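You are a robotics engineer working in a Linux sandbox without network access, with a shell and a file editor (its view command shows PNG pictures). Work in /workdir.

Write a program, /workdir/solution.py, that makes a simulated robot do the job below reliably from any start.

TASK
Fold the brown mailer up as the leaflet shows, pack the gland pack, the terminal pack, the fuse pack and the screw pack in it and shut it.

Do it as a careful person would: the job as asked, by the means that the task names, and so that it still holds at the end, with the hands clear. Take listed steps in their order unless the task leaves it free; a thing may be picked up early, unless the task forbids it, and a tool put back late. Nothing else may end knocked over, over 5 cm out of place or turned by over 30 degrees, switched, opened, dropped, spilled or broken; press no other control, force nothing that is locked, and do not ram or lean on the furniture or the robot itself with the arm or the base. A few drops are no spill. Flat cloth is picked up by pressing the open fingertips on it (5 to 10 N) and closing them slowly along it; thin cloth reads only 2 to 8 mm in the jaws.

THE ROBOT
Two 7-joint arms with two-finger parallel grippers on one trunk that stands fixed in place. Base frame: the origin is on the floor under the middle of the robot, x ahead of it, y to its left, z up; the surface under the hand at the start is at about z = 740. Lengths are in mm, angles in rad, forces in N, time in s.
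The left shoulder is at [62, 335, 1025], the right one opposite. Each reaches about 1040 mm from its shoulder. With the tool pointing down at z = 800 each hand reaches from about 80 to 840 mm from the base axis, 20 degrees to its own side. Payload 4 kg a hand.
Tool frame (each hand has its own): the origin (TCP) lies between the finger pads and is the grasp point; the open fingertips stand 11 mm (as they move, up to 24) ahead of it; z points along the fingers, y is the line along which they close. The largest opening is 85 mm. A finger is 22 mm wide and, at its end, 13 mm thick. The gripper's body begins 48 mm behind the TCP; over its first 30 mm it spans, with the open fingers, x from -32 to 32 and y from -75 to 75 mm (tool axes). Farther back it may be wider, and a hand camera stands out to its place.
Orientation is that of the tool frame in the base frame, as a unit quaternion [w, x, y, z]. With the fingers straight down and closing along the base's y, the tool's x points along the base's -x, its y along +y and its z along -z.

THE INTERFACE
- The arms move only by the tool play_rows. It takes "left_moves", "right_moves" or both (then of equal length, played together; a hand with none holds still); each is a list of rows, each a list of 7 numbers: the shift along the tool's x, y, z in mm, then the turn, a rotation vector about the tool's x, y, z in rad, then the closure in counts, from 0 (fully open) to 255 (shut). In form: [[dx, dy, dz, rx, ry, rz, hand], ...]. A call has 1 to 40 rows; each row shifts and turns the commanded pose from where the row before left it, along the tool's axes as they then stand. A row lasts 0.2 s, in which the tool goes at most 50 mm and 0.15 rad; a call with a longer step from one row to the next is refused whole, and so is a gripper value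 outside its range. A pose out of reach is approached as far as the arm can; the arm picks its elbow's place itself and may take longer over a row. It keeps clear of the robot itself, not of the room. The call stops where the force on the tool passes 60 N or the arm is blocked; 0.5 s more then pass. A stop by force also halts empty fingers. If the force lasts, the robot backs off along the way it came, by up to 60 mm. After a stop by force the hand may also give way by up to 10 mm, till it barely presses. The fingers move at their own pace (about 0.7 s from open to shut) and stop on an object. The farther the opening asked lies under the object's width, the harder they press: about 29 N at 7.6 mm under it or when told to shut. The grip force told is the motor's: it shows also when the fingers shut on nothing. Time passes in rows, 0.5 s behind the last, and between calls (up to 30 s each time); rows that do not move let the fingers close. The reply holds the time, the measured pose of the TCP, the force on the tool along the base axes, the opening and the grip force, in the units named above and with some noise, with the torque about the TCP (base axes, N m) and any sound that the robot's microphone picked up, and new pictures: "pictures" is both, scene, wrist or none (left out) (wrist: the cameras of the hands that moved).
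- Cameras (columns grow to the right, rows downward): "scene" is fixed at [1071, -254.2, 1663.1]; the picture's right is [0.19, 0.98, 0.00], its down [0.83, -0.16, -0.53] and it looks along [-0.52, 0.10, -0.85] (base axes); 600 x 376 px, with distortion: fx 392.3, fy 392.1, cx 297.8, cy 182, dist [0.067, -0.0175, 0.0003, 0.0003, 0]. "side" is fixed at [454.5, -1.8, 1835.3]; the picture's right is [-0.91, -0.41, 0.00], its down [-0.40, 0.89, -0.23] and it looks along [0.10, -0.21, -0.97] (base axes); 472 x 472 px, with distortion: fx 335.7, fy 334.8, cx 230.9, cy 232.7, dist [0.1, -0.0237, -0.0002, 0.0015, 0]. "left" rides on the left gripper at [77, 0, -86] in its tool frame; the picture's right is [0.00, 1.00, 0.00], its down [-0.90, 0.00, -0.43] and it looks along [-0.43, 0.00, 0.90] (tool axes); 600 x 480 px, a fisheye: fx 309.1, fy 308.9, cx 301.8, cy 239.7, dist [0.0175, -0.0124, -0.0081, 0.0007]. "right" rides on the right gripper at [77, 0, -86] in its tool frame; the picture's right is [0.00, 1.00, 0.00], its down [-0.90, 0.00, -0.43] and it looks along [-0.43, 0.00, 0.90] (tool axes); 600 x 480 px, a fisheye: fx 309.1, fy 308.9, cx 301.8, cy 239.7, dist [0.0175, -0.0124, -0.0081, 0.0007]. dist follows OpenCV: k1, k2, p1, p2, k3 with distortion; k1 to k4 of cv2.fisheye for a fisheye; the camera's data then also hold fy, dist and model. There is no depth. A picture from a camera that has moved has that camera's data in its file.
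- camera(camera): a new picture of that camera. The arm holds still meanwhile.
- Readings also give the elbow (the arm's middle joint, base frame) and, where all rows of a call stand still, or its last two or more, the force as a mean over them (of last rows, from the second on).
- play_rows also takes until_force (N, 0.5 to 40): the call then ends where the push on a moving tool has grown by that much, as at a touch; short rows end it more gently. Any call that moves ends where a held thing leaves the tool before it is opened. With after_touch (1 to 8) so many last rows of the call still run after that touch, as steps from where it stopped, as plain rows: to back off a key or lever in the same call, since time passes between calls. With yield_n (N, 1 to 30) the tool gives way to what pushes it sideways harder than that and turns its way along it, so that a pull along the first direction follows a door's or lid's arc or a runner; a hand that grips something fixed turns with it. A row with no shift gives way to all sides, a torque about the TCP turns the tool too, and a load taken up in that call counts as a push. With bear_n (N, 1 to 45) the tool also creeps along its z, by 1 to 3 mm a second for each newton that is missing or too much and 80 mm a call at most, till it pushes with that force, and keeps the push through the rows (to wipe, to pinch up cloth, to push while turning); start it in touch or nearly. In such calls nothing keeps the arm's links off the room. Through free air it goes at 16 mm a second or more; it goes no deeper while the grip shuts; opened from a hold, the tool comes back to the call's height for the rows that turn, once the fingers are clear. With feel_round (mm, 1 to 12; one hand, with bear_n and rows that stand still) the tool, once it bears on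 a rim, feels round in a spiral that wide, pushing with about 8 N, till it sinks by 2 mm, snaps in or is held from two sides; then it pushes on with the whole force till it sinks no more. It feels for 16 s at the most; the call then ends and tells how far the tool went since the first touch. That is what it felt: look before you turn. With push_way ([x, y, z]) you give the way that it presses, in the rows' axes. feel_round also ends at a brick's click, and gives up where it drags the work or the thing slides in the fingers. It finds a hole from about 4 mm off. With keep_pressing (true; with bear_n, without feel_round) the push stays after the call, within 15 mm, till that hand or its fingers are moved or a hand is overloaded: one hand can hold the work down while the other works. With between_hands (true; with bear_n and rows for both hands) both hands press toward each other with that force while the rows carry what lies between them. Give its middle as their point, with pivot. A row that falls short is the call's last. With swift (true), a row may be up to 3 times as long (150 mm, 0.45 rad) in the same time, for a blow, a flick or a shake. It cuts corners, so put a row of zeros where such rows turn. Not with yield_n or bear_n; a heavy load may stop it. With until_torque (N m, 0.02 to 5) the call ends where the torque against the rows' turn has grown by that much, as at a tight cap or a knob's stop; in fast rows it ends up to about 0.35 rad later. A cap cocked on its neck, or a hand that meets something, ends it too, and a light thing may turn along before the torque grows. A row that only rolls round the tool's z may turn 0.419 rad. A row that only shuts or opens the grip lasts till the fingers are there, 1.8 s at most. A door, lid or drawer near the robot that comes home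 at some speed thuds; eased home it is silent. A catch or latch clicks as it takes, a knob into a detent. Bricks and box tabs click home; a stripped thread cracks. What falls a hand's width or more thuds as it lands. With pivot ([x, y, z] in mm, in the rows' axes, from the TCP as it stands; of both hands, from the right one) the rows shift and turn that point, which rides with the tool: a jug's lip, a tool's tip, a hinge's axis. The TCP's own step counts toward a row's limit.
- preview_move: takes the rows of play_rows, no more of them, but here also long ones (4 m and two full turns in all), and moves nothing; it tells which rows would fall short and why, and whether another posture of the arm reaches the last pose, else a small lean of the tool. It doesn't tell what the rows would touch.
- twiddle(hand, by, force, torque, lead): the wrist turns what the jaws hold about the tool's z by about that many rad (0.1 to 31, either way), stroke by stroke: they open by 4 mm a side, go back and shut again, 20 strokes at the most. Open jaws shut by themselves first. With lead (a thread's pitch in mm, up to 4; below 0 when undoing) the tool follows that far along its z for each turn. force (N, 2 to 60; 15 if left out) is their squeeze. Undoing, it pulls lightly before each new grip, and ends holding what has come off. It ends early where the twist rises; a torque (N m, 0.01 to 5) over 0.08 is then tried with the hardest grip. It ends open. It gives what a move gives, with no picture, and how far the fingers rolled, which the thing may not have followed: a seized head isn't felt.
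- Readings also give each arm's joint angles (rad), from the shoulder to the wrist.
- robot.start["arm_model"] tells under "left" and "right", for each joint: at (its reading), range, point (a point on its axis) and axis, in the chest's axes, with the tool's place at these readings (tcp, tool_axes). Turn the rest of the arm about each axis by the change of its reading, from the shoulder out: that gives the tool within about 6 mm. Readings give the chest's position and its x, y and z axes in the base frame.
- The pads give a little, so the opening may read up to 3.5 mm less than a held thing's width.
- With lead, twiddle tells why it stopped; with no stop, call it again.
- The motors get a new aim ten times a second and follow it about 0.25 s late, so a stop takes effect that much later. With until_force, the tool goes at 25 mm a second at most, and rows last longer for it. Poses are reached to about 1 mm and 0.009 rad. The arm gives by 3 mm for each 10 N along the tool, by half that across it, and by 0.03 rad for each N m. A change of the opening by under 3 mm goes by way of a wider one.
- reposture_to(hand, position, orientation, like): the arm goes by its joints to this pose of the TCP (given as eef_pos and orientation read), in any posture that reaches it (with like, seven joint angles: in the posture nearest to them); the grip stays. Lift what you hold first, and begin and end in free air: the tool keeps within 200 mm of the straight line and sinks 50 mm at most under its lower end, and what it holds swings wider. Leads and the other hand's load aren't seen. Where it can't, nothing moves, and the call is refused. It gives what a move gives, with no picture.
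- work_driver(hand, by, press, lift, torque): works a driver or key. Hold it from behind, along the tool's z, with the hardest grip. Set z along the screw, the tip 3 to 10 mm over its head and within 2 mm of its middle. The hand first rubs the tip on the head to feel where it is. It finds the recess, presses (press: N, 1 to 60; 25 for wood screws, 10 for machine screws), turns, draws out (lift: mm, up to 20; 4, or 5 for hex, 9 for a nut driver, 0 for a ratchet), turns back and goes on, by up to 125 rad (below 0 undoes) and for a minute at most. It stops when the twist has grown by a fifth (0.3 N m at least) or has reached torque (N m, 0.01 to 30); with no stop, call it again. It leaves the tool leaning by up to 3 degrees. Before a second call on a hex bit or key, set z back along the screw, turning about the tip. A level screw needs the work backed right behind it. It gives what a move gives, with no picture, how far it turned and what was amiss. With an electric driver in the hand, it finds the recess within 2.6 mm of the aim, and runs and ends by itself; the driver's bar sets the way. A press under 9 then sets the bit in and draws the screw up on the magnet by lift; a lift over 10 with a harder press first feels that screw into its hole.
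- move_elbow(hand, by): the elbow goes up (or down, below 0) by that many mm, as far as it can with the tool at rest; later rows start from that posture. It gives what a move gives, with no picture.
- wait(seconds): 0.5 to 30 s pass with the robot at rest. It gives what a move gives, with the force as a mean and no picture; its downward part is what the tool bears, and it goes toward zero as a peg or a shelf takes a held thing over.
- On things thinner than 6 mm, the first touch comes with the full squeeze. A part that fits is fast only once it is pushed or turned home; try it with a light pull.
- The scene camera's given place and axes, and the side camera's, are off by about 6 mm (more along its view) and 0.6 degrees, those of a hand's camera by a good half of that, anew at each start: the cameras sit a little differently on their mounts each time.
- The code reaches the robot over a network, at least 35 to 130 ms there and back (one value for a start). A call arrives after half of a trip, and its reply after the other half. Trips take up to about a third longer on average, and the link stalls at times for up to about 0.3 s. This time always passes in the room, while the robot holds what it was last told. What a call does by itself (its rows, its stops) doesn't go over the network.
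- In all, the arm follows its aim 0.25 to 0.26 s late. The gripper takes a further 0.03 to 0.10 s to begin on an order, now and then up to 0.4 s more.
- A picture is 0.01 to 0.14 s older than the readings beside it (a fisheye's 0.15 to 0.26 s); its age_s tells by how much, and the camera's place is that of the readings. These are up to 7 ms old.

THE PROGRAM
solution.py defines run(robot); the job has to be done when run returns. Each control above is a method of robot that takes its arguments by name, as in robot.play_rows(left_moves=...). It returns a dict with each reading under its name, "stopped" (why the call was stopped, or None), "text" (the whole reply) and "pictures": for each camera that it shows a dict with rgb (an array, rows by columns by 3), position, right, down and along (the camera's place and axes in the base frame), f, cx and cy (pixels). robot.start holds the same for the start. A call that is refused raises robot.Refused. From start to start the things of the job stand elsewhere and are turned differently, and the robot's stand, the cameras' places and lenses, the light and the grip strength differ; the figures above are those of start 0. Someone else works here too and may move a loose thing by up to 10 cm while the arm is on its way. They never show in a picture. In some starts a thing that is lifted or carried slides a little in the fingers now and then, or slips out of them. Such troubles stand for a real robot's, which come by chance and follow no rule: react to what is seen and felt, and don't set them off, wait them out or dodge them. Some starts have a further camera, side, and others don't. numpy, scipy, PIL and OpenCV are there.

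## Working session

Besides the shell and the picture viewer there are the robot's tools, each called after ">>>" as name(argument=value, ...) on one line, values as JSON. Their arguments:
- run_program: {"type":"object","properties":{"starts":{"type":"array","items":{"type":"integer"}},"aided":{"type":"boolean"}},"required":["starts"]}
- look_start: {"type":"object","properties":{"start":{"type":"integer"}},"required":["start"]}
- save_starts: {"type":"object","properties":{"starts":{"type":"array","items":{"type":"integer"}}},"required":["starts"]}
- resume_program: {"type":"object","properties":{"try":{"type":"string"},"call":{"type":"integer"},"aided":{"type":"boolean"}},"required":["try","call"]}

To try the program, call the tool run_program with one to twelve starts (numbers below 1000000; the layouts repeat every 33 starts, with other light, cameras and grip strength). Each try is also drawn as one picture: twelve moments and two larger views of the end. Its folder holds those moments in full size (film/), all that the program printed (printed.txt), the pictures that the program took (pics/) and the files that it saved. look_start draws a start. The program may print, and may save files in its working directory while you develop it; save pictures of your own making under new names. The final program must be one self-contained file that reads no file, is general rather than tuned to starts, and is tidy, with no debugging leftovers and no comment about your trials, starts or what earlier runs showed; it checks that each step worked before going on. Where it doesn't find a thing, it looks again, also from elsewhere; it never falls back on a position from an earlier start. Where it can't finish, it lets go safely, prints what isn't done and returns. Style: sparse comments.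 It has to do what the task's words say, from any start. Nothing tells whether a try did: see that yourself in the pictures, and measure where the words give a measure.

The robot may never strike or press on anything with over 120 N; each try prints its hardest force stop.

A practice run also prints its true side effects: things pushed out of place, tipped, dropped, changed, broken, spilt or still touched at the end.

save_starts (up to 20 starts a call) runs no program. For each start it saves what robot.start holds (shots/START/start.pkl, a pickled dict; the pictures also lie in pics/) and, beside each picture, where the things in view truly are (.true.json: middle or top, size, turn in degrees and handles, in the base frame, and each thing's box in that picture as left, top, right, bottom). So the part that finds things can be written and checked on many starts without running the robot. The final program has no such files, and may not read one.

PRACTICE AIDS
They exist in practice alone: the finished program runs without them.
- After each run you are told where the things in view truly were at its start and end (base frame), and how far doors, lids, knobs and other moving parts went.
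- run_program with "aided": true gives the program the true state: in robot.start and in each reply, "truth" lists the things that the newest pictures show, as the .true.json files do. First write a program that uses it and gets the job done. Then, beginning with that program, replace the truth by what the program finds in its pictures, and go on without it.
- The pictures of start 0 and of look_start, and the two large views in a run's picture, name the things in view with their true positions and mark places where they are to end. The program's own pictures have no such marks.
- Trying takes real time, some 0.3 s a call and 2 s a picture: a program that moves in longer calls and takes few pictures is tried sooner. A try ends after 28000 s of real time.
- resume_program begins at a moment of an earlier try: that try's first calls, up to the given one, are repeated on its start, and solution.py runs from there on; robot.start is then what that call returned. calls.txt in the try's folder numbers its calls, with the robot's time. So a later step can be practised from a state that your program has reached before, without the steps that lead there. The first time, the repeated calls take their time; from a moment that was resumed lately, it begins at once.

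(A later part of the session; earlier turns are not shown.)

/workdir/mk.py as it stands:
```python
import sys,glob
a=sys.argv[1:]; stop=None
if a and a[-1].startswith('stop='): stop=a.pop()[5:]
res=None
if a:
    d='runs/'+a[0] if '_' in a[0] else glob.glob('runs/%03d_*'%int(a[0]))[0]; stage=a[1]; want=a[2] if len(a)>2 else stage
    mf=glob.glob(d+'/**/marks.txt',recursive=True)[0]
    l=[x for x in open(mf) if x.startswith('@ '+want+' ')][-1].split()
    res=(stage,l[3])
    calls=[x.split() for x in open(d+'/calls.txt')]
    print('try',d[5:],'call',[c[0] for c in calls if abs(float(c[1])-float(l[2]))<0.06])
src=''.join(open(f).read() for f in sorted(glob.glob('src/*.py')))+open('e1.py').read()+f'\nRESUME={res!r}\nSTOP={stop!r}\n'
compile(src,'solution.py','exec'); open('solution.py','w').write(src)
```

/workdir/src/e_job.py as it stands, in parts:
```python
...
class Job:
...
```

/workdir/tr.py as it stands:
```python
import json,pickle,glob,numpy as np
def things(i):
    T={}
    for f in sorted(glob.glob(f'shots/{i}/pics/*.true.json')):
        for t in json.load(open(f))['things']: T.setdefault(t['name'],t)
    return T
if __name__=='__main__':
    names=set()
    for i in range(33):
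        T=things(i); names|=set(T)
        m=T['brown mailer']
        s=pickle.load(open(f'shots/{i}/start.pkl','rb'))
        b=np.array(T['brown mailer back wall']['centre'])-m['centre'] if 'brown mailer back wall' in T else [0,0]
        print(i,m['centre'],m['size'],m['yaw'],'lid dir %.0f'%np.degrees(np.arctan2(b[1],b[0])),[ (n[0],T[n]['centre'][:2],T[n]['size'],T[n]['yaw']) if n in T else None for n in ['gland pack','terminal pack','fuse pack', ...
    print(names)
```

```bash
cd /workdir && cat src/d_pack.py src/e_job.py src/z_dev.py
```

```text
SHOULDER = {"left": (62, 335, 1025), "right": (62, -335, 1025)}
BITE = 11


def reaching(hand, point, az, ahead):
    """The fingertips on a point and pointing down, or leaned toward the shoulder where it is far."""
    back = SHOULDER[hand] - np.add(point, (0, 0, 310))
    lean = max(0, np.linalg.norm(back) - 695) / 5.2
    R = tool(az, lean, np.degrees(np.arctan2(back[1], back[0])))
    return np.add(point, (0, 0, 10 * cs(lean)[1])) - ahead * R[:, 2], R


class Grip:
    """A way to hold a pack: by its ends or across, and how far off its middle."""

    def __init__(self, hand, pack, across=False, off=0):
        self.hand, self.pack, self.across, self.off = hand, pack, across, off
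        self.width, self.height = PACKS[pack][across], PACKS[pack][2]

    def azimuth(self, yaw):
        return wrap(yaw + (0 if self.across else 90), 180)

    def at(self, x, y, az, lift=0):
        """The pose that has the pack's underside that high over the table."""
        return reaching(self.hand, (x, y, TABLE + self.height - BITE + lift) + rz(az)[:, 0] * self.off, az, tip(self.width))

    def check(self, arms):
        if not self.width - 6 < arms.opening(self.hand) < self.width + 2.5:
            raise Trouble(f"the {self.pack} isn't held as it should be")

    def pick(self, arms, x, y, yaw, lift):
        hand, az = self.hand, self.azimuth(yaw)
        arms.go(hand, self.at(x, y, az, 55) + (counts(min(85, self.width + 30)),), turn=0.149)
        arms.go(hand, self.at(x, y, az, 22))
        arms.go(hand, self.at(x, y, az), step=8, until_force=9)
        arms.go(hand, self.at(x, y, az) + (SHUT,), hold=3)
        self.check(arms)
        arms.go(hand, self.at(x, y, az, lift), carrying=True)

    def put(self, arms, x, y):
        arms.go(self.hand, self.at(x, y, 0, 35), self.at(x, y, 0, 12), carrying=True)
        self.check(arms)
        arms.go(self.hand, self.at(x, y, 0), step=6, hold=1, carrying=True)
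        arms.go(self.hand, self.at(x, y, 0) + (counts(self.width + 12),), hold=3)
        arms.go(self.hand, self.at(x, y, 0, 100))

    def stow(self, folder, side, u, v):
        """Sets the pack in the mailer, tipped so that the hand clears the side wall."""
        arms, Q = folder.arms, rz(folder.yaw)
        foot = folder.centre + Q @ (side * (u - self.width / 2), v, 0)
        turn = rot(-side * Q[:, 1], np.degrees((18.5 + BITE - self.height) / (self.width + 32)))
        p, R = self.at(*(folder.centre + Q @ (side * u, v, 0))[:2], folder.yaw + FRONT)

        def at(out, forward, lift):
            return foot + turn @ (p - foot) + Q @ (side * out, -forward, lift), turn @ R

        arms.go(self.hand, at(150, 25 + v, 80), at(40, 25 + v, 80), at(0, 0, 70), carrying=True)
        self.check(arms)
        arms.go(self.hand, at(0, 0, 14), carrying=True)
        arms.go(self.hand, at(0, 0, 3), step=6, hold=1, carrying=True); folder.show("set")
        arms.go(self.hand, at(0, 0, 3) + (counts(self.width + 5),), hold=3)
        arms.go(self.hand, at(0, 0, 70), at(60, 40 + v, 90), at(190, 50 + v, 100))


HOME = np.array([510.0, 0, 90])
NOOK = np.array([171.3, 75.6, 0])
OUTLINE = spread((0, 0, 0), {}, {name: rim[0][::3] for name, rim in RIMS.items()})[:, :2]


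def outline(place):
    return OUTLINE @ rz(place[2])[:2, :2].T + place[:2]


class Job:
    def __init__(self, robot):
        self.arms, self.eyes = Arms(robot), Eyes(robot)
        self.folder = Folder(self.arms)
        self.place, self.folds = self.eyes.find_blank(self.eyes.first), {}
        self.packs, self.packed = {}, []

    @property
    def place(self):
        return np.r_[self.folder.centre[:2], self.folder.yaw]

    @place.setter
    def place(self, place):
        self.folder.centre, self.folder.yaw = np.r_[place[:2], TABLE], place[2]

    def attempt(self, step, *args, tries=3):
        for left in range(tries)[::-1]:
            try:
                return step(*args)
            except Trouble as trouble:
                self.folder.show("AGAIN " + str(trouble))
                if not left:
                    raise
                self.let_go()

    def let_go(self):
        arms = self.arms
        for h in HANDS:
            arms.go(h, arms.pose(h) + (counts(min(85, arms.opening(h) + 10)),), hold=3)
        arms.move({h: [(p + (0, 0, max(0, min(100, 900 - p[2]))), R)] for h in HANDS for p, R in [arms.pose(h)]})

    def rest(self, *sides):
        self.arms.move({HAND[s]: [(np.array([450.0, s * 340, 960]), tool(0), OPEN)] for s in sides})

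    def unwind(self):
        """Rolls the wrists from their stops to the middle of their range."""
        arms, paths = self.arms, {}
        for s, h in HAND.items():
            p, R = np.array([480.0, s * 200, 1010]), arms.pose(h)[1]
            paths[h] = [(p, R), (p, R @ rz(-90 * s * np.sign(arms.last[h + "_joint angles"][6]))), (p, tool(0))]
        arms.move(paths, turn=0.149)
        arms.raise_elbows()

    def survey(self):
        """Looks the table over with the hands rolled both ways, which also shows how the cameras sit."""
        arms, eyes, (x, y, _), views = self.arms, self.eyes, self.place, []
        spot = {s: np.array([np.clip(x, 470, 560), np.clip(y, -80, 80) + s * 190, 980]) for s in SIDES}
        for az in (-85, 85):
            arms.move({HAND[s]: [(spot[s], tool(0), OPEN)] for s in SIDES}, turn=0.149)
            arms.move({HAND[s]: [(spot[s], tool(s * az))] for s in SIDES}, turn=0.149, hold=2)
            views += eyes.look(*HANDS)
        views += eyes.look(*eyes.fixed)
        self.place = eyes.find_blank(views)
        self.room = Room(views, self.place)
        self.place = eyes.fit(views, self.place, {}, {}, calibrate=not self.caught())[0]; self.report("survey")
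        self.room = Room(views, self.place); log("ROOM", self.room.edge, self.room.ends, self.room.stand, self.room.overlap(outline(self.place)).max().round())
        self.spot_packs(views)

    def caught(self):
        return self.room.overlap(outline(self.place)).max() > -6

    def spot_packs(self, views):
        allowed = self.room.open(15)
        for pack in PACKS:
            near, score = self.eyes.spot_pack(views, pack, allowed)
            if score > 0.6 and pack not in self.packed:
                self.packs[pack] = near
                allowed = allowed & (cdist(SPOTS, [near])[:, 0] > 40)
        log("SPOT", *self.packs.values())

    def others(self, pack):
        return np.array([at for name, at in self.packs.items() if name != pack] + [(0, 0)])

    def look_round(self):
        self.rest(*SIDES)
        self.arms.move({HAND[s]: [(np.array([480.0, s * 330, 1060]), tool(0))] for s in SIDES}, hold=2)
        self.spot_packs(self.eyes.look(*HANDS, *self.eyes.fixed))

    def sight(self, hand, pack):
        """Hovers over a pack till it is seen to lie right below."""
        for _ in range(5):
            if pack in self.packs:
                aim = self.packs[pack]
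                self.arms.go(hand, reaching(hand, (*aim, TABLE + 120), 0, OPEN_TIP) + (OPEN,), hold=2)
                view, = self.eyes.look(hand)
                allowed = self.room.open(0) & (cdist(SPOTS, [aim])[:, 0] < 150) & (cdist(SPOTS, self.others(pack)).min(1) > 36)
                near, score = self.eyes.spot_pack([view], pack, allowed)
                place, misfit = self.eyes.fit_pack(view, pack, near); self.report_pack(pack, place, score, misfit)
                if score > 0.15 and misfit < 0.35:
                    self.packs[pack] = place[:2]
                    if np.linalg.norm(place[:2] - aim) < 30:
                        return place
                    continue
            self.look_round()
        raise Trouble(f"the {pack} wasn't found")

    def legs(self):
        """The way to slide the flat sheet home: for each leg, the nooks to hold it by and the places it passes."""
        (x, y, yaw), room, legs = self.place, self.room, []
        off = wrap(yaw - HOME[2])
        for goal in (0,) if abs(off) < 98 else (90 * np.sign(off), 0):
            nook = NOOK * (1, 1 if wrap((off + goal) / 2, 180) < 0 else -1, 1)
            path = []
            for yaw in HOME[2] + np.linspace(off, goal, int(abs(goal - off) / 7) + 2):
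                nearest = room.edge + max(100, 24 + abs((rz(yaw) @ nook)[0]))
                farthest = room.stand - 25 - outline(np.r_[0, 0, yaw])[:, 0].max()
                path.append(np.r_[min(max(HOME[0], nearest), farthest), HOME[1], yaw])
            start = np.r_[x, y, path[0][2]]
            legs.append((nook, [start, np.r_[min(x, path[0][0]), start[1:]], *path]))
            (x, y, _), off = path[-1], goal
        return legs

    def in_the_way(self, points):
        """Which of the points the sheet would sweep over, or the hands as they fold it."""
        places = [place for _, path in self.legs() for a, b in zip(path, path[1:]) for place in np.linspace(a, b, 4)]
        swept = cKDTree(np.vstack([outline(place) for place in places])).query(points, distance_upper_bound=60)[0] < 60
        x, y = abs(points - HOME[:2]).T
        return swept | (points[:, 0] < HOME[0] + 190) & (y < 350) | (x < 90) & (y < 465)

    def park(self, pack):
        side = 1 if self.packs.get(pack, (0, 0))[1] > 0 else -1
        hand = HAND[side]
        self.rest(-side)
        (x, y, yaw), others = self.sight(hand, pack), self.others(pack)

        def elbow_room(grip):
            reach = rz(grip.azimuth(yaw))[:2, 1] * (grip.width / 2 + 20)
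            return min(65, cdist([(x, y) + reach, (x, y) - reach], others).min())

        spots = SPOTS[self.room.open(60) & (cdist(SPOTS, others).min(1) > 115) & (cdist(SPOTS, [SHOULDER[hand][:2]])[:, 0] < 675)]
        spots = spots[~(self.in_the_way(spots) | self.in_the_way(spots - (0, side * 15)) | self.in_the_way(spots - (15, 0)))]
        if not len(spots):
            raise Trouble(f"there is no room to set the {pack} aside")
        spot = spots[cdist(spots, [(600, side * 450), (x, y)]).dot((1, 0.4)).argmin()]
        grip = max((Grip(hand, pack, across) for across in (True, False)), key=elbow_room)
        grip.pick(self.arms, x, y, yaw, 35)
        grip.put(self.arms, *spot)
        self.packs[pack] = spot

    def misplaced(self, pack):
        if pack not in self.packs:
            return True
        at = self.packs[pack][None]
        return self.in_the_way(at)[0] or cdist(at, self.others(pack)).min() < 100

    def slide(self):
        """Slides the sheet along the next leg, with a fingertip in each of two opposite nooks of its outline."""
        arms, (nook, path) = self.arms, self.legs()[0]
        facing = wrap((path[0][2] + path[-1][2]) / 2, 180)

        def poses(place, height, gap=0, squeeze=0):
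            Q, found = rz(place[2]), {}
            for corner in (nook, -nook):
                hand = HAND[1 if (Q @ corner)[1] > 0 else -1]
                point = np.r_[place[:2], TABLE + height] + Q @ (corner + gap * np.sign(corner))
                p, R = reaching(hand, point, wrap(place[2] - facing, 180) + facing, TIP)
                found[hand] = p + arms.give(hand, -squeeze * Q @ corner / np.linalg.norm(corner), R), R, SHUT
            return found

        def through(*stops, **options):
            arms.move({h: [poses(*stop)[h] for stop in stops] for h in HANDS}, **options)

        through((path[0], 80, 12))
        arms.raise_elbows()
        through((path[0], 30, 12), hold=2)
        self.glance(*HANDS)
        shift = np.r_[self.place[:2] - path[0][:2], wrap(self.place[2] - path[0][2])]
        if np.any(abs(shift) > (35, 35, 12)):
            return through((path[0], 120, 12))
        path[0] = path[0] + shift
        through((path[0], 8, 12), (path[0], -3.5, 12), step=9); self.folder.show("down")
        through((path[0], -3.5, 0, 4), step=5, hold=1); self.folder.show("squeeze")
        if max(arms.pose(h)[0][2] + TIP * arms.pose(h)[1][2, 2] - poses(path[0], 0)[h][0][2] - TIP * arms.aim[h][1][2, 2] for h in HANDS) < 1.6:
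            through(*[(place, -3.5, 0, 4) for place in path], step=22, hold=2); self.folder.show("carried")
            self.place = path[0] = path[-1]
        through((path[0], -1), (path[0], -1, 4), (path[0], 120, 6), step=20)

    def glance(self, *cameras):
        views = self.eyes.look(*self.eyes.fixed, *cameras)
        self.place = self.eyes.fit(views, self.eyes.find_blank(views), {}, {})[0]; self.report("glance")

    def push_off_leaflet(self):
        """Holds the sheet down and pushes the leaflet's stand off the part that is caught in it."""
        arms = self.arms

        def peak():
            points = outline(self.place)
            return np.r_[points[:, 0].max(), points[points[:, 0] > points[:, 0].max() - 25, 1].mean(), TABLE]

        side = -1 if (peak()[1] - self.place[1]) / 5 - peak()[1] / 20 > 0 else 1
        holder, pusher, R = HAND[-side], HAND[side], tool(0, 24, -side * 85)

        def held(height, force=(0, 0, 0)):
            return hold + (0, 0, height) - R @ (0, side * 6.3, TIP) + arms.give(holder, np.array(force), R), R, SHUT

        def pushing(by, height=26):
            lean = tool(np.degrees(way[1]) / 2, 50, np.degrees(way[1]) + 180 - side * 22)
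            return peak() + by * way + (0, 0, height) - lean[:, 2] * TIP, lean, SHUT

        hold = self.folder.centre
        arms.move({holder: [held(100)], pusher: [(np.array([600.0, hold[1] + side * 250, 960]), tool(side * 60), OPEN)]}, hold=1)
        self.glance(*HANDS)
        hold = np.array([(u, v, 0) for u in (-50, 0, 50) for v in (-75, -30)]) @ rz(self.place[2]).T + self.folder.centre
        hold = hold[cdist(hold, [peak() - (450, 0, 0)]).argmin()]
        arms.go(holder, held(15))
        arms.go(holder, held(4, (0, 0, -42)), step=10, hold=1)
        self.glance(pusher); self.folder.show("held")
        way = (peak() - hold) / np.linalg.norm(peak() - hold)
        arms.go(pusher, pushing(-80, 150), pushing(-105))
        by, force, stalls = -105, 0, 0
        while way @ (arms.pose(pusher)[0] - pushing(45)[0]) < 0 and stalls < 4:
            by, stalls = (by + np.interp(force, (0, 38), (14, 3)), stalls) if force < 38 else (by, stalls + 1)
            arms.move({holder: [held(4, -0.55 * force * way - (0, 0, 42))], pusher: [pushing(by)]}, step=5, hold=1 + 10 * (force >= 38))
            force = -way @ arms.force(pusher)
            log("push %.0f at %.0f" % (by, way @ (arms.pose(pusher)[0] - pushing(0)[0])), I(arms.force(pusher)), I(arms.force(holder)), truth(arms.last) and (truth(arms.last)["centre"], truth(arms.last)["yaw"]))
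        arms.move({holder: [held(4, (0, 0, -30))], pusher: [pushing(-90, 35), pushing(-80, 150)]}, step=25)
        self.rest(side)
        arms.go(holder, held(8), held(120))

    def bring_home(self):
        for _ in range(14):
            self.survey()
            off = np.r_[self.place[:2] - HOME[:2], wrap(self.place[2] - HOME[2])]
            if self.caught():
                self.attempt(self.push_off_leaflet, tries=2)
            elif any(map(self.misplaced, PACKS)):
                for pack in filter(self.misplaced, PACKS):
                    self.attempt(self.park, pack)
            elif np.any(abs(off) > (6, 12, 2.5)):
                self.attempt(self.slide, tries=1)
            else:
                return
        raise Trouble("the sheet couldn't be brought before the robot")


import time, pickle, base64
np.set_printoptions(suppress=True, precision=1, linewidth=220)
SHORT = {'front wall': 'F', 'back wall': 'B', 'lid': 'L', 'tuck flap': 'T'}
def short(n):
    n = n[13:]
    return SHORT.get(n) or n[0] + ''.join(w[0].upper() for w in n.split()[1:])
def angles(r): return {short(t['name']): t['now'] for t in r.get('truth', []) if 'now' in t}
def truth(r, name='brown mailer'):
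    for t in r.get('truth', []):
        if t['name'] == name: return t
I=lambda a: '('+' '.join('%.1f'%x for x in a)+')'
def log(*a): print(*a, file=open('log.txt', 'a'))
def show(f, tag):
    r = f.arms.last; m = truth(r)
    ex = [l[:90] for l in r['text'].split('\n') if not l.startswith(('left', 'right', 'chest', 'time_s', 'stopped', 'stops so', 'pictures'))]
    (both_ if tag.startswith('AGAIN') else log)(tag, 't%.0f' % r['time_s'], ' '.join('%s=%.0f' % kv for kv in sorted(angles(r).items()) if abs(kv[1]) > 0.9), '|',
          m and '%d,%d,%d y%d t%d' % (*m['centre'], m['yaw'], m['tilt']), *[x for s in SIDES for x in ('|', I(f.where(s)), I(f.felt(s)))], *ex)
def both_(*a): log(*a); print(*a)
Folder.show = show
SEEN = {}
def look(self, *cameras):
    out = []
    for camera in cameras:
        r = self.robot.camera(camera=camera); out.append(View(camera, r['pictures'][camera], self))
        SEEN.update({t['name']: t for t in r.get('truth', [])})
    return out
Eyes.look = look
def nick(n): return {'front':'F','back':'B','lid':'L','tuck':'T'}.get(n) or ('l' if n[1]>0 else 'r')+{'front ear':'FE','back ear':'BE','wing':'W','outer':'OW','top':'WT','inner':'IW'}[n[0]]
def report(j, tag):
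    m = SEEN.get('brown mailer'); d = j.eyes.debug
    log('SEE', tag, 't%.0f' % j.arms.last['time_s'], I(j.place), m and 'err '+I([*(j.place[:2]-m['centre'][:2]), wrap(j.place[2]-m['yaw'])]), 'n%d res%.2f u%s' % (len(d[1]), np.median(abs(d[1])), I(d[2][:3])),
        ' '.join('%s=%.0f' % (nick(k), v) for k, v in j.folds.items()), '| true', ' '.join('%s=%.0f' % kv for kv in sorted(angles({'truth': SEEN.values()}).items()) if abs(kv[1]) > 0.9))
    SEEN.clear()
def report_pack(j, pack, place, score, misfit):
    m = SEEN.get(pack)
    log('PACK', pack[0], 't%.0f' % j.arms.last['time_s'], I(place), m and 'err '+I([*(place[:2]-m['centre'][:2]), wrap(place[2]-m['yaw'], 180)]), 'score %.2f misfit %.2f' % (score, misfit))
    SEEN.clear()
Job.report, Job.report_pack = report, report_pack
def mark(j, name):
    a, e = j.arms, j.eyes
    st = dict(job={k: v for k, v in vars(j).items() if k not in ('arms', 'eyes', 'folder', 'room')}, room=vars(j.room) if hasattr(j, 'room') else {}, aim=a.aim, grip=a.grip, place=j.place, mounts=e.mounts, table=e.table, fixed=e.fixed, model=a.model)
    print('@', name, a.last['time_s'], base64.b64encode(pickle.dumps(st)).decode(), file=open('marks.txt', 'a'))
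def run(robot):
    names = [n for n, _ in STAGES]; first = 0
    if RESUME:
        first = names.index(RESUME[0]); st = pickle.loads(base64.b64decode(RESUME[1]))
        j = Job.__new__(Job); j.arms = a = Arms(robot); j.eyes = e = Eyes.__new__(Eyes); j.folder = Folder(a); e.robot = robot
        j.room = Room.__new__(Room); vars(j.room).update(st.get('room', {})); vars(j).update(st['job']); a.aim, a.grip, a.model, j.place, e.mounts, e.table, e.fixed = (st[k] for k in ('aim', 'grip', 'model', 'place', 'mounts', 'table', 'fixed'))
    else: j = Job(robot)
    try:
        for n, fn in STAGES[first:]:
            mark(j, n); log('--', n)
            if n == STOP: break
            fn(j)
        else: mark(j, 'end')
        print('reached', n)
    except (Trouble, robot.Refused) as e:
        both_('TROUBLE in', n, e); j.folder.show('at'); log(j.arms.last['left_joint angles'], j.arms.last['right_joint angles'])
```

```bash
cd /workdir && cp -r src src_067 && for d in runs/067_*; do echo $d; cut -c1-200 $d/log.txt | head -30; done 2>/dev/null | head -120; nproc
```

```text
runs/067_start17
-- test
SEE glance t10 (542.2 10.7 307.1) err (-2.8 6.7 0.1) n841 res0.95 u(0.3 0.3 0.1)  | true L=2
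SEE glance t15 (533.7 13.6 307.6) err (-4.3 7.6 -0.4) n626 res0.87 u(0.4 0.4 0.1)  | true 
held t15  | 538,6,742 y-52 t0 | (-38.4 -71.4 4.0) (-8.2 4.0 40.6) | (-248.7 -108.4 196.1) (-0.7 -0.5 -0.5)
push -91 at -91 (-0.1 -0.5 0.3) (1.5 9.6 38.5) ([540.0, 9.0, 742.0], -50.0)
push -77 at -76 (0.7 -0.2 -0.2) (1.5 8.4 36.3) ([540.0, 10.0, 742.0], -50.0)
push -63 at -64 (0.5 0.6 0.0) (2.4 7.6 35.9) ([541.0, 11.0, 742.0], -49.0)
push -49 at -49 (0.1 -0.8 -1.0) (3.2 8.6 37.1) ([541.0, 11.0, 742.0], -49.0)
push -35 at -35 (-0.2 -0.5 -0.3) (3.3 8.1 36.0) ([541.0, 12.0, 742.0], -48.0)
push -21 at -23 (-6.7 -1.9 6.1) (4.9 9.2 36.5) ([543.0, 12.0, 742.0], -48.0)
TROUBLE in test stopped in row 4 (left hand): the force on the tool passed its limit at 60 N (the readings are from after the stop); the commanded pose is now the measured one
at t31 L=2 T=-3 rLW=1 | 549,15,742 y-49 t0 | (-33.4 -64.4 6.6) (0.3 2.0 3.6) | (-77.5 282.4 33.9) (0.4 0.0 0.9)
[0.155, 0.829, -0.442, 1.873, -0.194, 0.295, -0.258] [0.347, 1.182, -0.297, 1.14, 0.333, -0.014, -0.517]
runs/067_start23
-- test
SEE glance t10 (516.5 -54.4 287.4) err (-3.5 -0.4 0.4) n850 res1.41 u(0.3 0.4 0.1)  | true 
SEE glance t14 (513.1 -51.5 286.8) err (-2.9 -0.5 -0.2) n715 res1.28 u(0.3 0.4 0.1)  | true 
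held t14 F=1 | 516,-51,742 y-73 t1 | (-39.9 -76.6 3.2) (-1.5 -2.5 32.8) | (-266.4 9.2 196.8) (-0.1 0.5 0.7)
push -91 at -91 (-0.4 -0.9 0.6) (-1.8 5.2 36.9) ([518.0, -47.0, 742.0], -72.0)
push -77 at -78 (0.9 -0.1 0.0) (-2.0 6.1 36.8) ([518.0, -47.0, 742.0], -71.0)
push -63 at -63 (-0.4 -0.4 0.6) (-3.1 5.5 36.3) ([519.0, -47.0, 742.0], -71.0)
push -49 at -50 (-0.5 -0.1 -0.3) (-3.5 6.3 33.2) ([519.0, -47.0, 742.0], -71.0)
push -35 at -37 (-5.8 1.1 2.5) (-1.6 6.8 39.4) ([520.0, -47.0, 743.0], -71.0)
push -23 at -30 (-15.6 -0.9 4.1) (6.4 0.8 28.0) ([524.0, -47.0, 742.0], -71.0)
push -14 at -25 (-25.1 -2.1 7.6) (12.9 0.2 27.0) ([529.0, -47.0, 742.0], -70.0)
push -7 at -20 (-27.7 -2.4 9.6) (14.0 -0.2 29.5) ([533.0, -47.0, 742.0], -70.0)
push -1 at -14 (-27.5 -0.9 9.1) (14.5 0.7 28.3) ([539.0, -47.0, 742.0], -70.0)
push 5 at -8 (-27.2 -1.8 10.4) (13.5 -0.6 26.0) ([545.0, -47.0, 742.0], -70.0)
push 11 at -2 (-27.2 -0.2 8.4) (11.6 3.6 37.6) ([550.0, -46.0, 742.0], -70.0)
push 17 at 4 (-30.5 -1.2 11.2) (14.6 1.3 33.5) ([555.0, -46.0, 742.0], -70.0)
push 23 at 8 (-32.2 -0.8 10.7) (15.6 0.9 30.8) ([559.0, -46.0, 742.0], -70.0)
push 27 at 12 (-33.1 -0.9 11.0) (16.0 0.7 32.8) ([562.0, -47.0, 742.0], -70.0)
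push 32 at 16 (-34.8 -2.0 11.5) (17.8 -0.4 33.7) ([567.0, -46.0, 742.0], -70.0)
push 36 at 22 (-29.8 -1.8 11.2) (15.3 -0.9 28.1) ([572.0, -46.0, 742.0], -70.0)
push 41 at 30 (-24.6 -0.6 9.7) (11.2 -0.5 26.2) ([578.0, -46.0, 742.0], -70.0)
push 48 at 48 (-0.1 -0.2 -0.5) (10.6 2.9 32.0) ([602.0, -48.0, 742.0], -71.0)
SEE survey t57 (681.0 -73.0 289.6) err (-0.0 2.0 -0.4) n1046 res1.32 u(0.3 0.3 0.1)  | true 
ROOM 345 [-755  540] 930 45.0
SPOT [ 460. -305.] [570. 310.] [510. 235.] [ 620. -410.]
runs/067_start30
-- test
SEE glance t11 (577.8 -106.4 252.8) err (-2.2 -2.4 -0.2) n812 res1.09 u(0.3 0.5 0.1)  | true 
SEE glance t15 (578.1 -105.9 252.8) err (-1.9 -1.9 -0.2) n736 res1.02 u(0.3 0.5 0.1)  | true 
held t15  | 580,-104,742 y-107 t0 | (-242.6 -54.0 196.6) (-0.1 -0.0 -0.5) | (-46.8 -78.5 3.2) (-10.2 -4.3 39.0)
push -91 at -92 (0.7 0.0 0.1) (-6.6 -8.3 37.8) ([580.0, -103.0, 742.0], -107.0)
push -77 at -77 (0.4 0.0 -0.3) (-7.4 -9.2 39.1) ([580.0, -103.0, 742.0], -107.0)
push -63 at -63 (0.0 0.3 0.5) (-7.4 -7.8 38.0) ([580.0, -103.0, 742.0], -107.0)
push -49 at -49 (0.0 0.9 -0.6) (-7.5 -8.4 39.0) ([580.0, -103.0, 742.0], -107.0)
push -35 at -41 (-12.3 0.9 3.2) (-3.1 -5.6 36.0) ([584.0, -103.0, 742.0], -107.0)
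push -25 at -36 (-22.4 3.1 5.9) (9.7 -2.4 32.3) ([589.0, -103.0, 742.0], -108.0)
push -17 at -33 (-31.8 6.2 8.9) (18.3 -2.1 31.7) ([592.0, -104.0, 742.0], -108.0)
push -12 at -29 (-34.5 4.0 9.5) (19.6 -3.8 32.2) ([595.0, -104.0, 742.0], -109.0)
push -8 at -24 (-31.4 3.9 8.0) (17.8 -2.5 32.3) ([600.0, -105.0, 742.0], -109.0)
push -4 at -20 (-31.5 2.7 8.3) (15.5 -2.8 32.4) ([605.0, -105.0, 742.0], -109.0)
push 1 at -15 (-32.5 3.5 9.1) (16.4 -2.4 32.9) ([609.0, -105.0, 742.0], -109.0)
push 6 at -9 (-31.2 1.8 7.6) (16.9 -3.2 32.0) ([615.0, -106.0, 742.0], -109.0)
TROUBLE in test stopped in row 2 (right hand): the force on the tool passed its limit at 60 N (the readings are from after the stop); the commanded pose is now the measured one
at t36 rFE=1 | 621,-106,742 y-109 t0 | (-40.9 311.9 26.9) (-0.2 -0.2 0.3) | (-40.9 -73.4 6.6) (-0.0 -0.7 5.1)
[0.592, 1.408, 0.129, 0.513, 0.026, 0.375, -0.618] [-0.096, 0.81, -0.374, 1.887, -0.374, 0.424, 0.176]
runs/067_start6
-- test
SEE glance t11 (592.8 98.4 239.2) err (-0.2 1.4 0.2) n815 res1.17 u(0.3 0.3 0.1)  | true rBE=1
SEE glance t16 (587.0 93.1 239.9) err (-1.0 1.1 0.9) n671 res1.31 u(0.4 0.4 0.1)  | true 
held t16  | 588,92,742 y-120 t0 | (-240.3 -124.5 196.8) (-0.2 0.3 0.3) | (-35.9 -74.9 3.8) (-6.2 0.1 36.9)
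push -91 at -89 (0.7 -0.3 0.0) (-0.4 -4.7 36.1) ([590.0, 88.0, 742.0], -123.0)
push -77 at -78 (0.3 -0.5 0.5) (1.1 -4.3 35.7) ([591.0, 87.0, 742.0], -123.0)
push -63 at -62 (0.3 0.3 -0.1) (0.1 -4.1 33.7) ([591.0, 86.0, 742.0], -124.0)
push -49 at -49 (-0.2 -0.3 -0.7) (1.1 -3.6 34.9) ([592.0, 86.0, 742.0], -124.0)
push -35 at -35 (0.1 -1.1 -0.1) (1.3 -3.2 34.5) ([592.0, 85.0, 742.0], -125.0)
push -21 at -22 (-5.3 2.0 2.0) (1.9 -2.1 31.9) ([592.0, 83.0, 742.0], -125.0)
push -9 at -14 (-11.7 2.8 3.5) (1.4 -6.1 32.8) ([599.0, 82.0, 742.0], -125.0)
push 2 at -1 (-10.1 3.0 4.4) (-2.0 -8.4 37.1) ([610.0, 81.0, 742.0], -125.0)
TROUBLE in test stopped in row 3 (right hand): the force on the tool passed its limit at 60 N (the readings are from after the stop); the commanded pose is now the measured one
at t34 rFE=1 | 616,81,742 y-126 t1 | (-74.2 308.3 26.2) (-0.1 0.2 0.7) | (-36.9 -75.1 6.8) (-5.8 1.2 14.4)
[0.103, 1.278, -0.473, 0.967, 0.307, 0.145, -0.234] [0.581, 0.89, 0.012, 1.55, -0.721, 0.581, 0.009]
2
```

```bash
cd /workdir && cat > e1.py <<'EOF'
STAGES=[('unwind',Job.unwind),('home',Job.bring_home)]
EOF
sed -i 's/return self.room.overlap(outline(self.place)).max() > -6/return self.room.overlap(outline(self.place)).max() > 12/' src/e_job.py && python3 mk.py && python3 -c "
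from tr import things
for i in range(33):
    t={x['name']:x for x in things(i)} if not isinstance(things(i),dict) else things(i)
    m=t['brown mailer']; print(i,m['centre'],m['yaw'], [ (k[0],[int(a) for a in v['centre'][:2]]) for k,v in t.items() if k.endswith('pack')])
"
```

```text
0 [585.0, -159.0, 741.0] -67.0 [('g', [559, 308]), ('t', [522, -490]), ('f', [600, 196]), ('s', [433, -239])]
1 [579.0, -134.0, 742.0] 13.0 [('g', [462, 239]), ('t', [451, -379]), ('f', [423, 353]), ('s', [493, -502])]
2 [541.0, -36.0, 743.0] -50.0 [('g', [467, 319]), ('t', [358, -182]), ('f', [311, 215]), ('s', [524, -334])]
3 [646.0, 28.0, 741.0] 69.0 [('g', [510, 339]), ('t', [452, -148]), ('f', [432, 310]), ('s', [481, -269])]
4 [447.0, -103.0, 741.0] -80.0 [('g', [641, 131]), ('t', [382, -388]), ('f', [430, 293]), ('s', [456, -466])]
5 [401.0, 80.0, 741.0] -132.0 [('g', [339, 385]), ('t', [413, -201]), ('f', [608, 317]), ('s', [324, -257])]
6 [611.0, 115.0, 743.0] -126.0 [('g', [426, 230]), ('t', [630, -135]), ('f', [439, 482]), ('s', [445, -126])]
7 [611.0, 54.0, 741.0] -167.0 [('g', [623, 310]), ('t', [722, -318]), ('f', [467, 366]), ('s', [492, -277])]
8 [496.0, 71.0, 741.0] -30.0 [('g', [365, 359]), ('t', [297, -158]), ('f', [286, 269]), ('s', [324, -265])]
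9 [628.0, -124.0, 741.0] 1.0 [('g', [591, 229]), ('t', [682, -316]), ('f', [401, 215]), ('s', [423, -269])]
10 [531.0, 24.0, 741.0] -125.0 [('g', [375, 332]), ('t', [415, -233]), ('f', [391, 203]), ('s', [544, -428])]
11 [353.0, -39.0, 741.0] -86.0 [('g', [514, 294]), ('t', [503, -305]), ('f', [317, 282]), ('s', [300, -326])]
12 [388.0, 57.0, 741.0] -110.0 [('g', [621, 342]), ('t', [609, -407]), ('f', [446, 399]), ('s', [591, -272])]
13 [675.0, 100.0, 741.0] 97.0 [('g', [732, 377]), ('t', [564, -339]), ('f', [528, 341]), ('s', [600, -181])]
14 [437.0, -38.0, 741.0] -96.0 [('g', [496, 247]), ('t', [546, -385]), ('f', [529, 384]), ('s', [570, -290])]
15 [584.0, -179.0, 741.0] 39.0 [('g', [524, 319]), ('t', [451, -450]), ('f', [686, 201]), ('s', [563, -421])]
16 [599.0, -20.0, 741.0] 4.0 [('g', [636, 352]), ('t', [600, -247]), ('f', [436, 231]), ('s', [569, -397])]
17 [562.0, -2.0, 742.0] -53.0 [('g', [401, 307]), ('t', [396, -143]), ('f', [494, 343]), ('s', [502, -322])]
18 [500.0, -7.0, 742.0] 18.0 [('g', [507, 345]), ('t', [372, -362]), ('f', [477, 480]), ('s', [580, -378])]
19 [617.0, 48.0, 741.0] -171.0 [('g', [437, 203]), ('t', [394, -380]), ('f', [479, 381]), ('s', [378, -232])]
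20 [437.0, -33.0, 741.0] -69.0 [('g', [513, 200]), ('t', [401, -300]), ('f', [315, 366]), ('s', [636, -440])]
21 [487.0, 82.0, 741.0] -56.0 [('g', [460, 370]), ('t', [675, -175]), ('f', [561, 390]), ('s', [429, -153])]
22 [423.0, 16.0, 741.0] -110.0 [('g', [342, 359]), ('t', [543, -368]), ('f', [624, 241]), ('s', [328, -343])]
23 [520.0, -58.0, 742.0] -71.0 [('g', [565, 323]), ('t', [465, -302]), ('f', [510, 239]), ('s', [619, -413])]
24 [421.0, 114.0, 741.0] -113.0 [('g', [644, 291]), ('t', [488, -200]), ('f', [363, 377]), ('s', [406, -235])]
25 [541.0, -91.0, 741.0] 130.0 [('g', [456, 442]), ('t', [706, -339]), ('f', [513, 212]), ('s', [516, -394])]
26 [559.0, -3.0, 741.0] -87.0 [('g', [658, 256]), ('t', [720, -285]), ('f', [457, 219]), ('s', [498, -364])]
27 [547.0, -57.0, 743.0] -90.0 [('g', [604, 294]), ('t', [488, -362]), ('f', [445, 258]), ('s', [406, -283])]
28 [580.0, -213.0, 741.0] -112.0 [('g', [395, 201]), ('t', [368, -247]), ('f', [465, 38]), ('s', [345, -162])]
29 [459.0, -112.0, 741.0] -116.0 [('g', [624, 220]), ('t', [470, -451]), ('f', [514, 272]), ('s', [376, -399])]
30 [580.0, -104.0, 742.0] -107.0 [('g', [351, 262]), ('t', [586, -457]), ('f', [495, 255]), ('s', [395, 32])]
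31 [574.0, 14.0, 741.0] -127.0 [('g', [589, 244]), ('t', [640, -319]), ('f', [479, 359]), ('s', [403, -239])]
32 [607.0, -107.0, 741.0] 144.0 [('g', [526, 218]), ('t', [755, -335]), ('f', [655, 141]), ('s', [709, -462])]
```

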